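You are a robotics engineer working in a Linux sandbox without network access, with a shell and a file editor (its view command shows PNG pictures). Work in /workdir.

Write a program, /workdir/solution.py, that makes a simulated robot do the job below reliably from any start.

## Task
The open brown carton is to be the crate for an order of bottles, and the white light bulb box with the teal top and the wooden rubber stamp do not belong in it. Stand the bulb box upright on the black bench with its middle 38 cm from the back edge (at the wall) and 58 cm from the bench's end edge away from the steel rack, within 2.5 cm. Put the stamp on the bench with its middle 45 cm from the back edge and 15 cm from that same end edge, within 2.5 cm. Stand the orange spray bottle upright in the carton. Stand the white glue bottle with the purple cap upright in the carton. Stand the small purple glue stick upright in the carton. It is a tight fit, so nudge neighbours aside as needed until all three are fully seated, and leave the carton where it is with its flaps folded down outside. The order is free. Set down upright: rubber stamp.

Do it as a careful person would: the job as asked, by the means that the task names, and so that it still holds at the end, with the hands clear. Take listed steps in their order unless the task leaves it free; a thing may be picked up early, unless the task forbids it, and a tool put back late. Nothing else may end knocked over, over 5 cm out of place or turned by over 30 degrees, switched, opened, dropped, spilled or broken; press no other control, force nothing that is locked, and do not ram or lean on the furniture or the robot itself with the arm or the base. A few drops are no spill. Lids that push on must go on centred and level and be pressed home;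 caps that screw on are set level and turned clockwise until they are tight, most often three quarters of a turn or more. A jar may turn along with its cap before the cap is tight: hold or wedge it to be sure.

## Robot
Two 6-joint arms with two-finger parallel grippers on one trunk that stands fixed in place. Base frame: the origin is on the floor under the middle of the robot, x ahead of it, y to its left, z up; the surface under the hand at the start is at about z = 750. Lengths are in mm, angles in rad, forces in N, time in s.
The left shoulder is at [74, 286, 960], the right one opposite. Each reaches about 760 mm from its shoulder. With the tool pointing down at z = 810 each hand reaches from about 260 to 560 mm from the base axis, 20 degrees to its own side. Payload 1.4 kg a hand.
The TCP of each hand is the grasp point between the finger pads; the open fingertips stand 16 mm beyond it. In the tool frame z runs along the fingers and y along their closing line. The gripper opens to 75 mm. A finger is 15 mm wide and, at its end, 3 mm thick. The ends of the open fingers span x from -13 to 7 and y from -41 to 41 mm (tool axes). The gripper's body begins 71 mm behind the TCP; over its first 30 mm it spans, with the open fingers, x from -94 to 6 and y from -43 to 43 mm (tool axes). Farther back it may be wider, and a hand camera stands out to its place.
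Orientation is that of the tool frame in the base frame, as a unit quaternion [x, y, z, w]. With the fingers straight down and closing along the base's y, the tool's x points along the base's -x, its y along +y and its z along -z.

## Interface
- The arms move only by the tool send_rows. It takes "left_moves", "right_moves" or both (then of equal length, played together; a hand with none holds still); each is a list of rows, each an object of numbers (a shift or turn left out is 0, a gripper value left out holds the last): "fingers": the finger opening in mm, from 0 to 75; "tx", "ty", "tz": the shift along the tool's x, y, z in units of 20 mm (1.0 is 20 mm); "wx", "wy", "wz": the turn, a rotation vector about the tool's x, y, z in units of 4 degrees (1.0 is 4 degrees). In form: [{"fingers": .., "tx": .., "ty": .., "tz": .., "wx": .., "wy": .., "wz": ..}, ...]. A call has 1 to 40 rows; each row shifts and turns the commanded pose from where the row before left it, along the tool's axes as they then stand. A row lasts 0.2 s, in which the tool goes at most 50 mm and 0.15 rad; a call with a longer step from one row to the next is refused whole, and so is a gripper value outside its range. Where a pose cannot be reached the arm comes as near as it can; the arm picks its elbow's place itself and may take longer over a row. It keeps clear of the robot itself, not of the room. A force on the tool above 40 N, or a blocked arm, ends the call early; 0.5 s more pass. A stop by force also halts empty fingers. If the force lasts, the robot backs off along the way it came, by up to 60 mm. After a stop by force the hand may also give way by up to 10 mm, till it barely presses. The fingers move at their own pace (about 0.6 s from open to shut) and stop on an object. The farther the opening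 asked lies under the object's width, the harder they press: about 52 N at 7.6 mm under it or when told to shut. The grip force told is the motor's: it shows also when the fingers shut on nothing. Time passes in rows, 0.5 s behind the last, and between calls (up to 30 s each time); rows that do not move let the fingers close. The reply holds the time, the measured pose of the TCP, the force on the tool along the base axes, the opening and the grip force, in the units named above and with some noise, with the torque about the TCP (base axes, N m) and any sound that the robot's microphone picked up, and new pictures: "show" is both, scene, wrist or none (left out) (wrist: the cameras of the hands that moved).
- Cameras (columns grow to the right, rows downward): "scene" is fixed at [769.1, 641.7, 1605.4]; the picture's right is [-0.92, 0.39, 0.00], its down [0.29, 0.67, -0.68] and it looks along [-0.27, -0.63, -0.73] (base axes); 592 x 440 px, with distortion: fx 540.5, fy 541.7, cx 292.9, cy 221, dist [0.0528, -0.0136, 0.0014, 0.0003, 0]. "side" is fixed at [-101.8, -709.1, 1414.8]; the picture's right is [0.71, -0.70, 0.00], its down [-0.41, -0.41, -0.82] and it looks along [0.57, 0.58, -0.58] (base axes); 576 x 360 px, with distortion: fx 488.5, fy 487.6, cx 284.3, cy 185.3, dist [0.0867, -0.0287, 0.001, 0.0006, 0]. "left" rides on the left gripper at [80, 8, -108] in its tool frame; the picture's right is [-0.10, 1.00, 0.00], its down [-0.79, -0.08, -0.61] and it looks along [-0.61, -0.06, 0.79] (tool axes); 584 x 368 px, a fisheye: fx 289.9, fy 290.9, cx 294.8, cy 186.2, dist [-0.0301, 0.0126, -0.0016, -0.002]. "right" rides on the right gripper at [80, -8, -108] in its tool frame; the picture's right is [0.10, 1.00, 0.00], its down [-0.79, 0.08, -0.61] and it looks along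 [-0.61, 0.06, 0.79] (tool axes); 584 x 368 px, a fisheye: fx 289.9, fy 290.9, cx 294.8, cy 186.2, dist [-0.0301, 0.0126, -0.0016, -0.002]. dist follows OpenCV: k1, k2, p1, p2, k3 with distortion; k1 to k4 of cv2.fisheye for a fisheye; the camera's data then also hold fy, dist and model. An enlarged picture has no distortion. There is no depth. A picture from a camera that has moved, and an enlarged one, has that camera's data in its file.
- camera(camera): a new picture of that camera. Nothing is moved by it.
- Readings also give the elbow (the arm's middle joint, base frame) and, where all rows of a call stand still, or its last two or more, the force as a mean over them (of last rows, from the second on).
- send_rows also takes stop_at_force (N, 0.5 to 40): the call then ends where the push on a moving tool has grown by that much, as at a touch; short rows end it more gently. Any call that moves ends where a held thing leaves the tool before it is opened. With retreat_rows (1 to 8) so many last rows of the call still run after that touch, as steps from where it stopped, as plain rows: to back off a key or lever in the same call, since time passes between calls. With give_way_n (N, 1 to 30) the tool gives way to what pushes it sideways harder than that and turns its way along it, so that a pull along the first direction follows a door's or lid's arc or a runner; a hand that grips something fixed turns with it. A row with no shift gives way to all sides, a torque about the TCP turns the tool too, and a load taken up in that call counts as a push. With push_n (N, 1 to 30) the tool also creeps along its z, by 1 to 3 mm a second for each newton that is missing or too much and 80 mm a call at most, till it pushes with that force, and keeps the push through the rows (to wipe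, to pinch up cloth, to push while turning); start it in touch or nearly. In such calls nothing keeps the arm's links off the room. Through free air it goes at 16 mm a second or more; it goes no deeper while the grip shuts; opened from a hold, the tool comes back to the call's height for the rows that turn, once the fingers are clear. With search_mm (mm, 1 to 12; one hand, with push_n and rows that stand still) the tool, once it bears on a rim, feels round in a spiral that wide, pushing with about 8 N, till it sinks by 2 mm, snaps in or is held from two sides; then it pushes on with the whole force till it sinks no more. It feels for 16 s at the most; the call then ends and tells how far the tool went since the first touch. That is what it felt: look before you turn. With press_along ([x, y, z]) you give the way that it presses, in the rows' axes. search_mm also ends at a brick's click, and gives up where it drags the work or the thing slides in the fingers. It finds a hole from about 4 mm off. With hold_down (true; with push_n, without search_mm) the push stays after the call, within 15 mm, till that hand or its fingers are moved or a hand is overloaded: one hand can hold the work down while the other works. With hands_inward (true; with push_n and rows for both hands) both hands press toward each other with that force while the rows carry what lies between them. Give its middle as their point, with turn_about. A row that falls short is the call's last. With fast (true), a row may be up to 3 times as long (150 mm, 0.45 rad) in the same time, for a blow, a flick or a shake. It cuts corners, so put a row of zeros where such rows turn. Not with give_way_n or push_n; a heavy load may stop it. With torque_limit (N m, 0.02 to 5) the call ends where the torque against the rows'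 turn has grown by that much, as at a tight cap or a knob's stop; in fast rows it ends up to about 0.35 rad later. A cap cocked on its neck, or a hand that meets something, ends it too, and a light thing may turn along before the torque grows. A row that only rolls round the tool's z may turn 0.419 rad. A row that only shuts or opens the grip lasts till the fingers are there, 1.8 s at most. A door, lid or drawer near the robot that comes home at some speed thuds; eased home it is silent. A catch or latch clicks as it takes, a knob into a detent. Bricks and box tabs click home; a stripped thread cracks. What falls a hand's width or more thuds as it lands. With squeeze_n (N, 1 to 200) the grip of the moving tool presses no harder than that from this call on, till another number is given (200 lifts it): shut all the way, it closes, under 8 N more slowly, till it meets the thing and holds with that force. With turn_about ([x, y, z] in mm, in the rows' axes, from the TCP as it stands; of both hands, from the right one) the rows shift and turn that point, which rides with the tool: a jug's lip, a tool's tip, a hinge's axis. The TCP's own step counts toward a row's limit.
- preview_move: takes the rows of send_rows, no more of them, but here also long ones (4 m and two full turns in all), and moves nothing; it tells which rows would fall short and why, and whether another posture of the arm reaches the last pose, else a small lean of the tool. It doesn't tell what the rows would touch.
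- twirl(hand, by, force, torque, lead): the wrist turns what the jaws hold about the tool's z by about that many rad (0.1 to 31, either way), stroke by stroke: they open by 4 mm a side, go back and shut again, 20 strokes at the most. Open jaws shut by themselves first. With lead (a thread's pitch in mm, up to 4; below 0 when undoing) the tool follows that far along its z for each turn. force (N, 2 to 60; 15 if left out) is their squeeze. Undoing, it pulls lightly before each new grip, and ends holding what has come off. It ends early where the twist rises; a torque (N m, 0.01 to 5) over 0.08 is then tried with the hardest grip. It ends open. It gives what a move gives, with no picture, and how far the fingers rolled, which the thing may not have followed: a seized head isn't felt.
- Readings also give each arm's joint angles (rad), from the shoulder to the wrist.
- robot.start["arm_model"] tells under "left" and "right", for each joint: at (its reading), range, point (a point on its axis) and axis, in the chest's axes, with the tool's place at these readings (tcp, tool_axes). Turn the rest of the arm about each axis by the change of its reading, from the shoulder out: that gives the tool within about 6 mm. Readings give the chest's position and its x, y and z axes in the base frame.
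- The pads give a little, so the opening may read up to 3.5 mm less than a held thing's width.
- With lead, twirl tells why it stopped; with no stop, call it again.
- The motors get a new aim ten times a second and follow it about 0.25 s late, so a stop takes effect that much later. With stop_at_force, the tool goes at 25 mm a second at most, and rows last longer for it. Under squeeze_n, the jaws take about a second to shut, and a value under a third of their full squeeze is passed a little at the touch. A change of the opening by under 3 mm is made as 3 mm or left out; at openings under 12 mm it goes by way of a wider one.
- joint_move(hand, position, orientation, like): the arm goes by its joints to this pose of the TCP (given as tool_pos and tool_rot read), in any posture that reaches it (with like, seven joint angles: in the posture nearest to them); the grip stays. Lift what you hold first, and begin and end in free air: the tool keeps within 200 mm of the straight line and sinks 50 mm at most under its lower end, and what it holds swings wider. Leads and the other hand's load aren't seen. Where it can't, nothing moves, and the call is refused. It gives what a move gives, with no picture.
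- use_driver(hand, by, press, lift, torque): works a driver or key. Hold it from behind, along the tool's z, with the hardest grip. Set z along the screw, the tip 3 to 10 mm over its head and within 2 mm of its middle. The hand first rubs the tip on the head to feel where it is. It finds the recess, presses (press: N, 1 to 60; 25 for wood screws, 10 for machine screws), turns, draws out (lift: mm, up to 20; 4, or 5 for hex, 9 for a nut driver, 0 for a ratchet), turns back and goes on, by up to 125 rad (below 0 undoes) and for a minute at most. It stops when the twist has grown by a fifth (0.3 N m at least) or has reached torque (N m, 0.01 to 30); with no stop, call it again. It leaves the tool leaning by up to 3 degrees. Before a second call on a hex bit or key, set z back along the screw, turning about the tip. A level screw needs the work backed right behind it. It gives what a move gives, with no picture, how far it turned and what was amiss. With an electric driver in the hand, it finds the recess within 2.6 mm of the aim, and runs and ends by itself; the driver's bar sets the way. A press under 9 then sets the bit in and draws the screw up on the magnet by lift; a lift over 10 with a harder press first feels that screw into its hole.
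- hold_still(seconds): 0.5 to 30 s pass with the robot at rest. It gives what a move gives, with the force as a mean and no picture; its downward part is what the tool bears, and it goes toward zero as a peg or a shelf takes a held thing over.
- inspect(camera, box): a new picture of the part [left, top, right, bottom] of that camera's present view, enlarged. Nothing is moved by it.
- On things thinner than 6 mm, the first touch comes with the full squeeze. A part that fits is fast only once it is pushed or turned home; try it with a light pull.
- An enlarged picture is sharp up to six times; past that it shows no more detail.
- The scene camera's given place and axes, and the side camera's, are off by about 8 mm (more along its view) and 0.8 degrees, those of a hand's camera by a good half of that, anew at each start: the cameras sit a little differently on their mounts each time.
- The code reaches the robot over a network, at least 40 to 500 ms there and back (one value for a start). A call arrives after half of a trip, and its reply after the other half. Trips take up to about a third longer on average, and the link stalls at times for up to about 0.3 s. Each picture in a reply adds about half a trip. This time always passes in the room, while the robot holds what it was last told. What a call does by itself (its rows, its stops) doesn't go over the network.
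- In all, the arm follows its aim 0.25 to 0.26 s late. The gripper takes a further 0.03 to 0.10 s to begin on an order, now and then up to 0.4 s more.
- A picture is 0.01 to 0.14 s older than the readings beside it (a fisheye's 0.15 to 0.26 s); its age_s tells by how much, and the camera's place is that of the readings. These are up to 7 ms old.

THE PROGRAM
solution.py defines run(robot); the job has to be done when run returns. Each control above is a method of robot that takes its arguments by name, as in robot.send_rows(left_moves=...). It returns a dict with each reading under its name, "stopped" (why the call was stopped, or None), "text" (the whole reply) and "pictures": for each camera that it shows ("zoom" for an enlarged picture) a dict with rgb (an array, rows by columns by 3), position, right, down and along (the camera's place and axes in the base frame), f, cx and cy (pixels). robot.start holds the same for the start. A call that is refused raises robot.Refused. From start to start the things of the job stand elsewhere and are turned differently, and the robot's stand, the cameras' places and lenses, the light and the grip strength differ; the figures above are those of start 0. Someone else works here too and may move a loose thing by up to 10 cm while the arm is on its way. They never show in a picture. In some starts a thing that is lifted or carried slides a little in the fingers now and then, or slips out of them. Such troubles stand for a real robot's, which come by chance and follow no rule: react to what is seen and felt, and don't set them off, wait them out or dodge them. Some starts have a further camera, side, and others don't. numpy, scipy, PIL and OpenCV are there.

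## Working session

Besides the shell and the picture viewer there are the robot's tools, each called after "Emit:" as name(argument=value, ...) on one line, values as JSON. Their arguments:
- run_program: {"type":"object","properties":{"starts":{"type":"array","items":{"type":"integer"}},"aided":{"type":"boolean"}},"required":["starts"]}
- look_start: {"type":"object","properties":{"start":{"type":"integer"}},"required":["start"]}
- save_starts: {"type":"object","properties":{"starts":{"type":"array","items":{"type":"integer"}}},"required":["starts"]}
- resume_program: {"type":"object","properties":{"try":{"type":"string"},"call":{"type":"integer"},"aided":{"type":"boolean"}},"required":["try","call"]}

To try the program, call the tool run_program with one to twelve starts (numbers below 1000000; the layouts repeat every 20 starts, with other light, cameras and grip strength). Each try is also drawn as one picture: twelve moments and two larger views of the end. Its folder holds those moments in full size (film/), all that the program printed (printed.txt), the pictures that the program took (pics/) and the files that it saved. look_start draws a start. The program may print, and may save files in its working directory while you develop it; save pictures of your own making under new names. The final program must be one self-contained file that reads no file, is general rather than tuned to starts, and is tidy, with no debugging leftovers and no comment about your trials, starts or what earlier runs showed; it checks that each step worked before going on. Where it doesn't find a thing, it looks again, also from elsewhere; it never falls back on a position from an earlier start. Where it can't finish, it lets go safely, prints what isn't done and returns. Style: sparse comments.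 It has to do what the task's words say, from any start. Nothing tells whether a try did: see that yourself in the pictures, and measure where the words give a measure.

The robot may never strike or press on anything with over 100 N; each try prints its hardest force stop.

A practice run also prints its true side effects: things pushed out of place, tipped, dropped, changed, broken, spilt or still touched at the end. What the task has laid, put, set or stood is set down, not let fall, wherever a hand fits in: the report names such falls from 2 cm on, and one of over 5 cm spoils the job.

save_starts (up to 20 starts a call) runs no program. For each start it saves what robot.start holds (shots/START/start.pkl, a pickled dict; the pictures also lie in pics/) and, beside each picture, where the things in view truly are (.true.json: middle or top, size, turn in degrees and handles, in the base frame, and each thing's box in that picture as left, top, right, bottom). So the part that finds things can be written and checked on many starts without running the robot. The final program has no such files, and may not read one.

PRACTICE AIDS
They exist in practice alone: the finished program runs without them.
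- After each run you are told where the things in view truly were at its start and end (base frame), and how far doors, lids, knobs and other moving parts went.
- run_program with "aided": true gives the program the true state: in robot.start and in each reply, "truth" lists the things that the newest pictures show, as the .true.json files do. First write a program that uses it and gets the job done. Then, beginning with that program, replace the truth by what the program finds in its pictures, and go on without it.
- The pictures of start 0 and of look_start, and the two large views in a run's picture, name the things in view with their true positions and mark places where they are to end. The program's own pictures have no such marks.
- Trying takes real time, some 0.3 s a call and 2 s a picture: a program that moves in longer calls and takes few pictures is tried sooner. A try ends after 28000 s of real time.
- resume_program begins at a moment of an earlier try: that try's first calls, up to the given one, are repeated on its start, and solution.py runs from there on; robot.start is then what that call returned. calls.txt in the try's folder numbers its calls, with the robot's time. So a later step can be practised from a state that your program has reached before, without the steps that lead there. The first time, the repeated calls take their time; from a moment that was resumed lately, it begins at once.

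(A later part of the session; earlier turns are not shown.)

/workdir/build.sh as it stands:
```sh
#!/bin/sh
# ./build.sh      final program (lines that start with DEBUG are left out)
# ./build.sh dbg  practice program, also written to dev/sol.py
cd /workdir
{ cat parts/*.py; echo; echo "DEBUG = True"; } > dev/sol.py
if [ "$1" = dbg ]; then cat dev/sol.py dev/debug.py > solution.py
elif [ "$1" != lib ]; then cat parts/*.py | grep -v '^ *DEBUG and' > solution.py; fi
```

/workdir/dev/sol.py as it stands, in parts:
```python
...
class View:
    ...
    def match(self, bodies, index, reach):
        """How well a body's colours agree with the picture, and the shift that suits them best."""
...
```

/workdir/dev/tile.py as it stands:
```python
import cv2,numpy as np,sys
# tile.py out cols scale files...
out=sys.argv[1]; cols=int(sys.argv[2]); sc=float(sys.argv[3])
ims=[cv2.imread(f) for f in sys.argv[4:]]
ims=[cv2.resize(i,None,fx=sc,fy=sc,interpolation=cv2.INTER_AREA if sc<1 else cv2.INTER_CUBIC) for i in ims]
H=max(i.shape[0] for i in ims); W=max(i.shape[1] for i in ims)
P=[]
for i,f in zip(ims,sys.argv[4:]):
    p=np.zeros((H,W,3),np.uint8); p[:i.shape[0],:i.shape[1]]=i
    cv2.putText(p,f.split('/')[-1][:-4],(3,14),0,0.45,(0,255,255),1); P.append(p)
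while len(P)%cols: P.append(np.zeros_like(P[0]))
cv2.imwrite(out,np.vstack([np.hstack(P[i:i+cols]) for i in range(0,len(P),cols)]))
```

View /workdir/runs/007_start0/film.png

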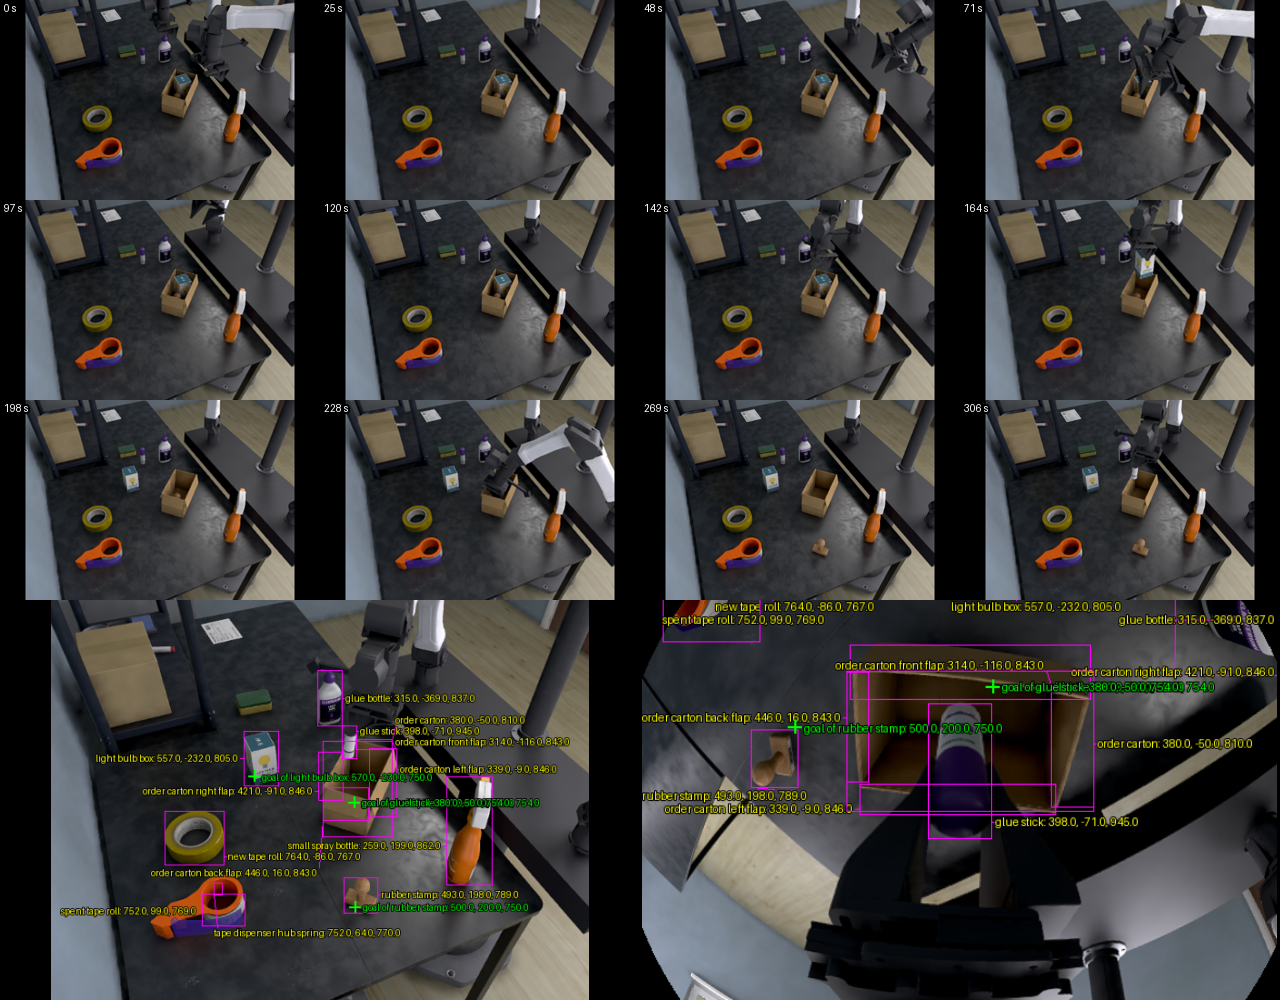

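```bash
cd /workdir && ./build.sh dbg
```

```text
(no output)
```

Emit:
run_program(starts=[0], aided=true)

```text
start 0: the program ran to its end; ended at 522 s after 302 calls; force stops 0; side effects: none; picture: runs/008_start0/film.png
truly, at the start (base frame, mm): light bulb box middle [352.0, -78.0, 808.0], turned -90.0 degrees; black bench top top [660.0, -60.0, 750.0], turned -90.0 degrees; rubber stamp middle [401.0, -29.0, 792.0], turned -90.0 degrees; small spray bottle middle [259.0, 199.0, 862.0], turned 52.0 degrees; glue bottle middle [315.0, -369.0, 837.0], turned 179.0 degrees; glue stick middle [435.0, -395.0, 798.0], turned -2.0 degrees; small spray bottle trigger middle [240.0, 175.0, 930.0], turned to -0.0 degrees (shut 0.0, open 20.0); order carton left flap middle [339.0, -9.0, 846.0], turned to 255.0 degrees (shut 0.0, open 125.0); order carton front flap middle [314.0, -116.0, 843.0], turned to 255.0 degrees (shut 0.0, open 125.0); order carton back flap middle [446.0, 16.0, 843.0], turned to 255.0 degrees (shut 0.0, open 125.0); order carton middle [380.0, -50.0, 810.0], turned -45.0 degrees; order carton right flap middle [421.0, -91.0, 846.0], turned to 255.0 degrees (shut 0.0, open 125.0); sponge middle [490.0, -515.0, 766.0]
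truly, at the end (base frame, mm): light bulb box middle [561.0, -230.0, 805.0], turned -90.0 degrees; black bench top top [660.0, -60.0, 750.0], turned -90.0 degrees; rubber stamp middle [493.0, 200.0, 789.0], turned -72.0 degrees; small spray bottle middle [349.0, -80.0, 866.0], turned 0.0 degrees; glue bottle middle [415.0, -16.0, 841.0], turned -59.0 degrees; glue stick middle [364.0, -26.0, 802.0], turned 63.0 degrees; tape roll middle [716.0, -566.0, 1317.0], turned 96.0 degrees; tape roll middle [713.0, -564.0, 1352.0], turned 48.0 degrees; tape roll middle [713.0, -564.0, 1387.0], turned -72.0 degrees; sponge middle [490.0, -515.0, 766.0]; tape roll middle [710.0, -716.0, 1318.0], turned 87.0 degrees
truly, parts that move: small spray bottle trigger turns from 0 (shut) to 20 (open) degrees: -0 at the start, -0 to -0 on the way, -0 at the end; order carton left flap turns from 0 (shut) to 125 (open) degrees: 255 at the start, 255 to 255 on the way, 255 at the end; order carton front flap turns from 0 (shut) to 125 (open) degrees: 255 at the start, 255 to 255 on the way, 255 at the end; order carton back flap turns from 0 (shut) to 125 (open) degrees: 255 at the start, 255 to 255 on the way, 255 at the end; order carton right flap turns from 0 (shut) to 125 (open) degrees: 255 at the start, 255 to 255 on the way, 255 at the end; tape dispenser hub spring slides from 0 (shut) to 3 (open) mm: 1.1 at the start, 1.1 to 1.1 on the way, 1.1 at the end; tape dispenser guard turns from 10 (shut) to 80 (open) degrees: 0 at the start, 0 to 0 on the way, 0 at the end
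s [-0.17 -0.26  0.53 -0.28  0.06 -0.24]
   look ['scene', 'side', 'right'] {'carton': 0.92, 'stamp': 0.81, 'stick': 0.93, 'spray': 0.76}
   #40 call 255 t=451 carton@[380. -50.] 45.0 off [-6.3  0.3] | spray [ 1.1  0.9 -0. ] y-0 l0.1/0
   glide miss [-0.8  2.1 -3. ] bias [-0.09 -0.03  0.53 -0.51  0.08 -0.23]
   look ['scene', 'side', 'right'] {'carton': 0.91, 'stamp': 0.77, 'stick': 0.92, 'spray': 0.81}
   #41 call 259 t=455 carton@[380. -50.] 45.0 off [-6.3  0.4] | spray [ 1.3  1.  -0. ] y0 l0.1/0
   shut 23.8
   look ['scene', 'side', 'right'] {'carton': 0.9, 'stamp': 0.8, 'stick': 0.98, 'spray': 0.85}
   #42 call 265 t=464 carton@[380. -50.] 45.0 off [-6.2  0.4] | spray [ 1.2  0.7 -1. ] y0 l1.1/1
   look ['scene', 'side', 'left', 'right'] {'carton': 0.89, 'box': 0.92, 'stamp': 0.81, 'stick': 0.95, 'glue': 0.87, 'spray': 0.87}
   #43 call 271 t=475 carton@[380. -50.] 45.0 off [-6.2  0.4] | spray [ 0.6  0.  -0.8] y-0 l0.4/0
   glide miss [-0.  -1.3 -1.3] bias [ 0.02 -0.17  0.41  0.12  0.28 -0.33]
   look ['scene', 'side', 'left', 'right'] {'carton': 0.9, 'box': 0.93, 'stamp': 0.84, 'stick': 0.93, 'glue': 0.94, 'spray': 0.87}
   #44 call 276 t=478 carton@[380. -50.] 45.0 off [-6.2  0.4] | spray [ 1.   0.2 -1.2] y-0 l0.2/0
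   glide miss [ 0.2 -0.1 -2.3] bias [ 0.03 -0.35  0.91 -0.28  0.34 -0.26]
   look ['scene', 'side', 'left', 'right'] {'carton': 0.88, 'box': 0.91, 'stamp': 0.8, 'stick': 0.95, 'glue': 0.96, 'spray': 0.87}
   #45 call 281 t=484 carton@[380. -50.] 45.0 off [-6.2  0.4] | spray [ 0.3  0.2 -0.7] y-0 l0.5/0
   glide miss [1.5 0.1 0.8] bias [-0.01 -0.25  0.74 -0.27  0.35 -0.4 ]
   look ['scene', 'side', 'left', 'right'] {'carton': 0.92, 'box': 0.93, 'stamp': 0.86, 'stick': 0.9, 'glue': 0.89, 'spray': 0.92}
   #46 call 286 t=490 carton@[380. -50.] 45.0 off [-6.2  0.4] | spray [ 1.   0.5 -1. ] y-0 l0.2/0
   look ['scene', 'side', 'left', 'right'] {'carton': 0.91, 'box': 0.92, 'stamp': 0.85, 'stick': 0.95, 'glue': 0.86, 'spray': 0.91}
   #47 call 292 t=495 carton@[380. -50.] 45.0 off [-6.3  0.4] | spray [ 0.8  0.2 -1.2] y0 l0.3/0
   down [-0.1 -1.2 -0.4] 0.3
   look ['scene', 'side', 'left', 'right'] {'carton': 0.88, 'box': 0.81, 'stamp': 0.89, 'glue': 0.81, 'spray': 0.85}
   #48 call 302 t=521 carton@[380. -50.] 45.0 off [-6.3  0.5] | box [-0.1 -1.5 -0.3] y-0 l0.3/0 | stamp [ 0.8 -0.5 -1.6] y-55 l0.0/0 | stick [-0.1 -0.6  0.2] y0 l0.2/0 | glue [-0.3  0.  -0.4] y-1 l0.1/0 | spray [-0.2  0.7 -1.1] y-0 l0.0/0
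All done.
calls 302 pics 182 t 521 cpu 48
```

```bash
cd /workdir; sed -n '/PLAN stick/,$p' runs/008_start0/printed.txt | grep -v '^   look' | cut -c1-200 | sed 's/carton@\[380. -50.\] 45.0//' | head -120
```

```text
PLAN stick right  0.4 2.5 tilt 0 [ 0.  0. 76.] [351. -39. 753.]
   #19 call 138 t=285  off [-6.4  0. ] | stick [-1.2 -0.6 -0.1] y0 l0.3/0
   glide miss [ 2.1 -1.3  1.1] bias [-0.04 -0.02  0.01 -0.02  0.11 -0.01]
   #20 call 144 t=291  off [-6.4  0. ] | stick [-1.2 -0.6 -0.1] y0 l0.3/0
   glide miss [ 1.1  1.3 -0.6] bias [ 0.04  0.02  0.03 -0.16 -0.01 -0.04]
   #21 call 148 t=294  off [-6.4  0. ] | stick [-1.1 -0.6 -0.1] y0 l0.3/0
   shut 23.6
   #22 call 154 t=303  off [-6.4  0.1] | stick [-1.1 -0.9 -0. ] y0 l0.3/0
   #23 call 160 t=313  off [-6.4  0.4] | stick [0.9 0.8 0.5] y0 l5.9/6
   glide miss [2.1 0.  1.2] bias [-0.01 -0.06  0.29 -0.37  0.17  0.01]
   #24 call 165 t=316  off [-6.3  0.4] | stick [0.4 0.5 0.4] y0 l4.7/5
   glide miss [2.1 0.7 1.1] bias [-0.13 -0.05  0.17 -0.43  0.03  0.15]
   #25 call 170 t=321  off [-6.4  0.4] | stick [1.  0.6 0.1] y0 l1.3/2
   glide miss [1.  1.5 0.6] bias [-0.09  0.08 -0.1  -0.33  0.01  0.15]
   #26 call 175 t=325  off [-6.3  0.4] | stick [ 0.5 -0.4 -0.4] y0 l0.1/0
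   #27 call 181 t=329  off [-6.3  0.4] | stick [-0.3  0.3  0.1] y0 l0.5/0
   down [0.2 0.7 0.6] 0.5
   #28 call 190 t=351  off [-6.3  0.3] | box [-0.  -1.4 -0.1] y-0 l0.3/0 | stamp [ 0.7 -0.3 -1.3] y-52 l0.0/0 | stick [-0.1 -0.5 -0.2] y0 l0.0/0 | glue [-1.1 -0.3  0.1] y-0 l0.2
PLAN glue right  0.3 1.6 tilt 24 [ -1.   1. 144.] [408. -16. 753.]
   #29 call 195 t=363  off [-6.3  0.3] | glue [-1.1 -0.5  0.1] y-0 l0.2/0
   glide miss [2.2 0.4 1.7] bias [-0.13 -0.11  0.09 -0.17  0.02 -0.15]
   #30 call 199 t=366  off [-6.3  0.3] | glue [-1.  -0.2  0.1] y0 l0.2/0
   glide miss [ 1.3 -0.2  0.6] bias [-0.02 -0.09  0.03 -0.24  0.18 -0.05]
   #31 call 203 t=370  off [-6.3  0.3] | glue [-0.9 -0.3  0.1] y-0 l0.2/0
   shut 28.8
   #32 call 209 t=378  off [-6.3  0.3] | glue [-0.4 -0.1 -0. ] y0 l0.2/1
   #33 call 215 t=391  off [-6.3  0.4] | glue [ 1.1 -0.  -0.9] y-0 l0.2/0
   glide miss [-0.5 -0.8  1.3] bias [-0.09 -0.59  1.08 -0.52  0.53  0.19]
   #34 call 220 t=395  off [-6.3  0.4] | glue [ 1.2 -0.9 -0.9] y-0 l0.3/0
   glide miss [-0.5  2.   1. ] bias [-0.04 -0.52  0.89 -0.43  0.4   0.16]
   #35 call 225 t=401  off [-6.3  0.4] | glue [ 1.  -0.4 -0.3] y-0 l0.2/0
   glide miss [ 0.8  0.1 -3.1] bias [-0.   -0.18  0.69 -0.38  0.5   0.11]
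   #36 call 230 t=406  off [-6.3  0.4] | glue [ 1.1 -0.2 -0.5] y-1 l0.4/1
   #37 call 236 t=411  off [-6.3  0.4] | glue [ 0.5 -0.2 -0.7] y-1 l0.3/0
   down [0.5 0.4 0.1] 0.3
   #38 call 245 t=432  off [-6.3  0.3] | box [-0.  -1.4 -0.3] y-0 l0.3/0 | stamp [ 0.6 -0.3 -1.5] y-53 l0.0/0 | stick [-0.  -0.6  0.1] y0 l0.1/0 | glue [ 0.7  0.2 -0.4] y-1 l0.1
PLAN spray right  0.7 2.0 tilt 45 [  0.   0. 209.] [348. -75. 753.]
   #39 call 251 t=448  off [-6.3  0.3] | spray [ 1.   0.9 -0. ] y-0 l0.1/0
   glide miss [-0.5  2.2  3.4] bias [-0.17 -0.26  0.53 -0.28  0.06 -0.24]
   #40 call 255 t=451  off [-6.3  0.3] | spray [ 1.1  0.9 -0. ] y-0 l0.1/0
   glide miss [-0.8  2.1 -3. ] bias [-0.09 -0.03  0.53 -0.51  0.08 -0.23]
   #41 call 259 t=455  off [-6.3  0.4] | spray [ 1.3  1.  -0. ] y0 l0.1/0
   shut 23.8
   #42 call 265 t=464  off [-6.2  0.4] | spray [ 1.2  0.7 -1. ] y0 l1.1/1
   #43 call 271 t=475  off [-6.2  0.4] | spray [ 0.6  0.  -0.8] y-0 l0.4/0
   glide miss [-0.  -1.3 -1.3] bias [ 0.02 -0.17  0.41  0.12  0.28 -0.33]
   #44 call 276 t=478  off [-6.2  0.4] | spray [ 1.   0.2 -1.2] y-0 l0.2/0
   glide miss [ 0.2 -0.1 -2.3] bias [ 0.03 -0.35  0.91 -0.28  0.34 -0.26]
   #45 call 281 t=484  off [-6.2  0.4] | spray [ 0.3  0.2 -0.7] y-0 l0.5/0
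   glide miss [1.5 0.1 0.8] bias [-0.01 -0.25  0.74 -0.27  0.35 -0.4 ]
   #46 call 286 t=490  off [-6.2  0.4] | spray [ 1.   0.5 -1. ] y-0 l0.2/0
   #47 call 292 t=495  off [-6.3  0.4] | spray [ 0.8  0.2 -1.2] y0 l0.3/0
   down [-0.1 -1.2 -0.4] 0.3
   #48 call 302 t=521  off [-6.3  0.5] | box [-0.1 -1.5 -0.3] y-0 l0.3/0 | stamp [ 0.8 -0.5 -1.6] y-55 l0.0/0 | stick [-0.1 -0.6  0.2] y0 l0.2/0 | glue [-0.3  0.  -0.4] y-1 l0.1
All done.
calls 302 pics 182 t 521 cpu 48
```

View /workdir/runs/008_start0/film.png

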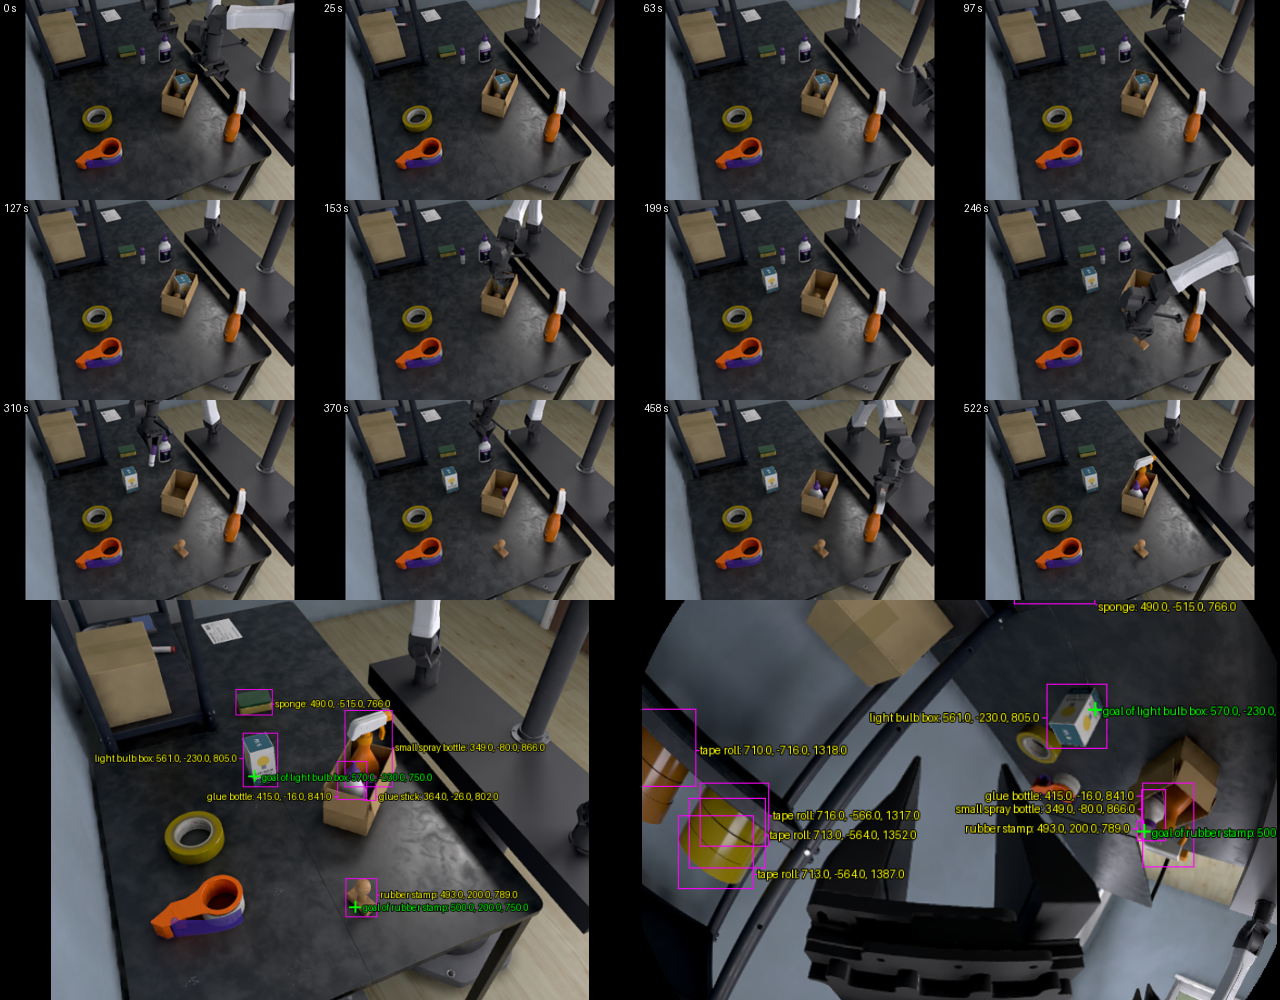

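```bash
cd /workdir && cp -r parts parts_v1 && python dev/tile.py dev/t.png 1 0.8 runs/008_start0/look004.jpg runs/008_start0/look014.jpg runs/008_start0/look023.jpg runs/008_start0/look046.jpg; du -sh runs/008_start0; head -30 runs/008_start0/calls.txt | cut -c1-160
```

```text
116M	runs/008_start0
1 4.4 s send_rows
2 8.5 s send_rows
3 17.1 s send_rows
4 18.2 s send_rows
5 24.8 s send_rows
6 25.0 s camera
7 25.2 s camera
8 38.2 s send_rows
9 41.2 s send_rows
10 41.4 s camera
11 48.3 s send_rows
12 48.4 s camera
13 54.7 s send_rows
14 54.9 s camera
15 63.4 s send_rows
16 63.6 s camera
17 71.2 s send_rows
18 71.3 s camera
19 78.2 s send_rows
20 87.2 s send_rows
21 89.9 s send_rows
22 90.1 s camera
23 96.7 s send_rows
24 96.8 s camera
25 103.7 s send_rows
26 103.8 s camera
27 108.6 s send_rows
28 108.7 s camera
29 114.0 s send_rows
30 114.1 s camera
```

View /workdir/dev/t.png

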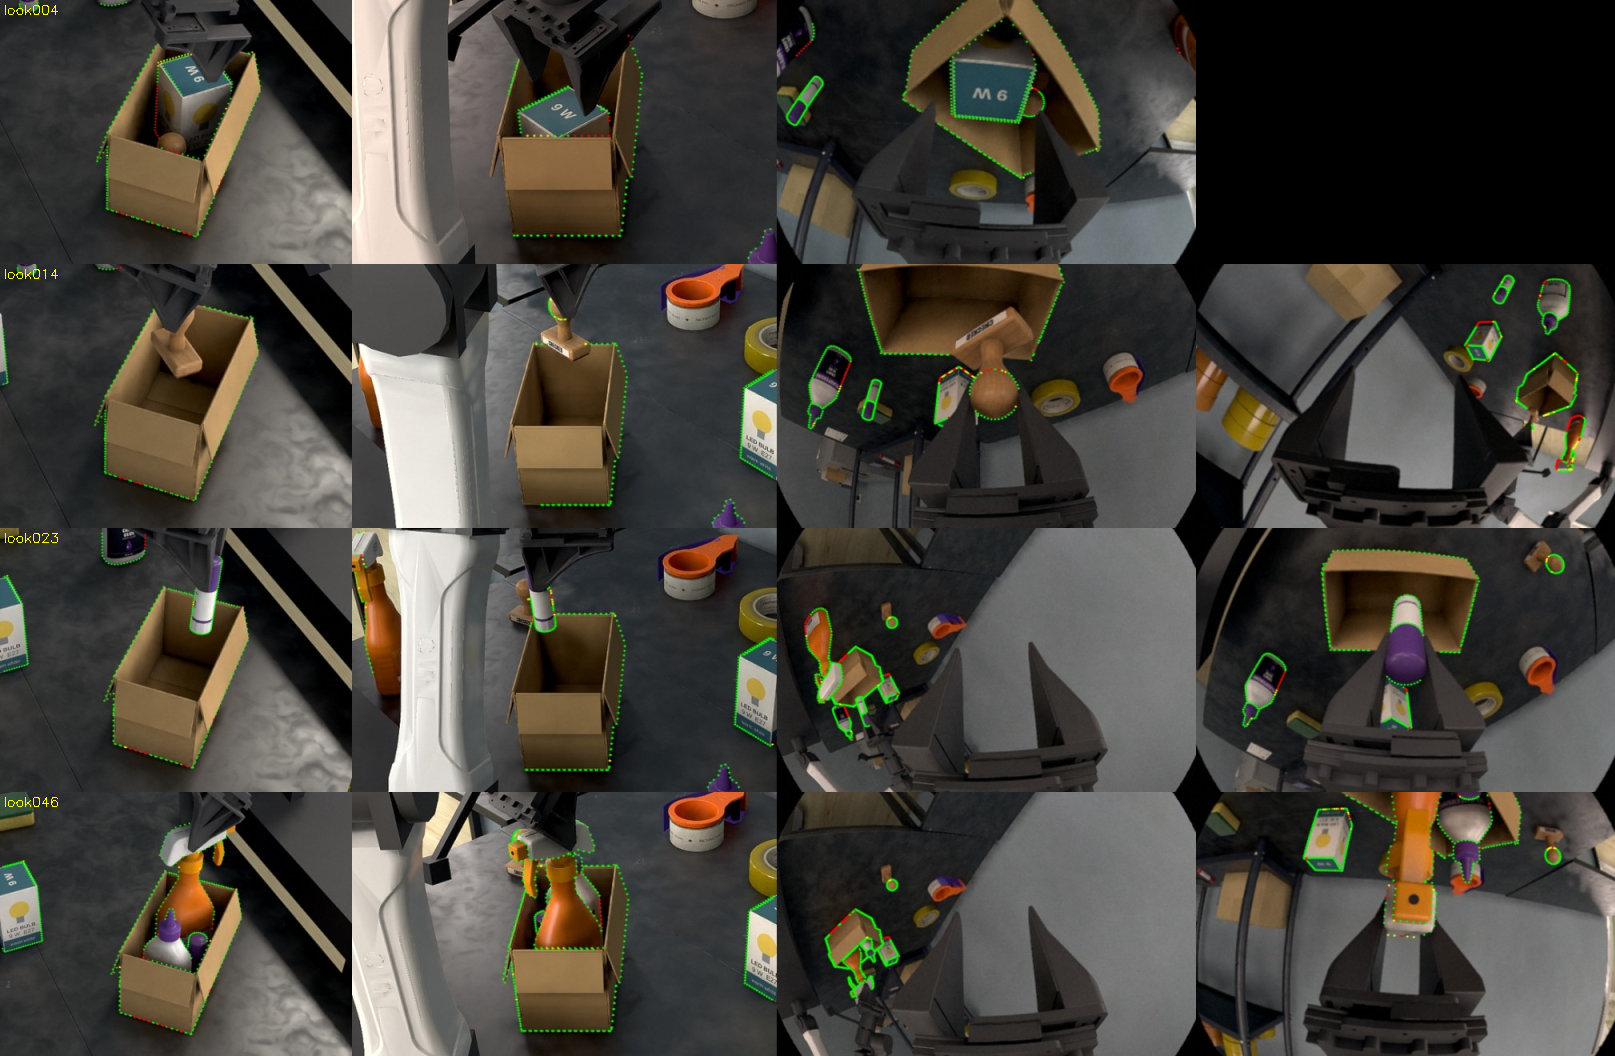

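```bash
cd /workdir; cat > dev/brief.py <<'EOF'
import sys,re,glob
# brief.py run_dir... : the notable lines of printed.txt
for d in sys.argv[1:]:
    print('==',d)
    for l in open(d+'/printed.txt'):
        if re.match(r'(PLAN|Trying|Stopped|Not in|All done|calls|Traceback|\w*Error|   (STOP|SOUND|bench|shut|down|LOST|NOTE))',l): print(l.rstrip()[:170])
EOF
```

```text
(no output)
```

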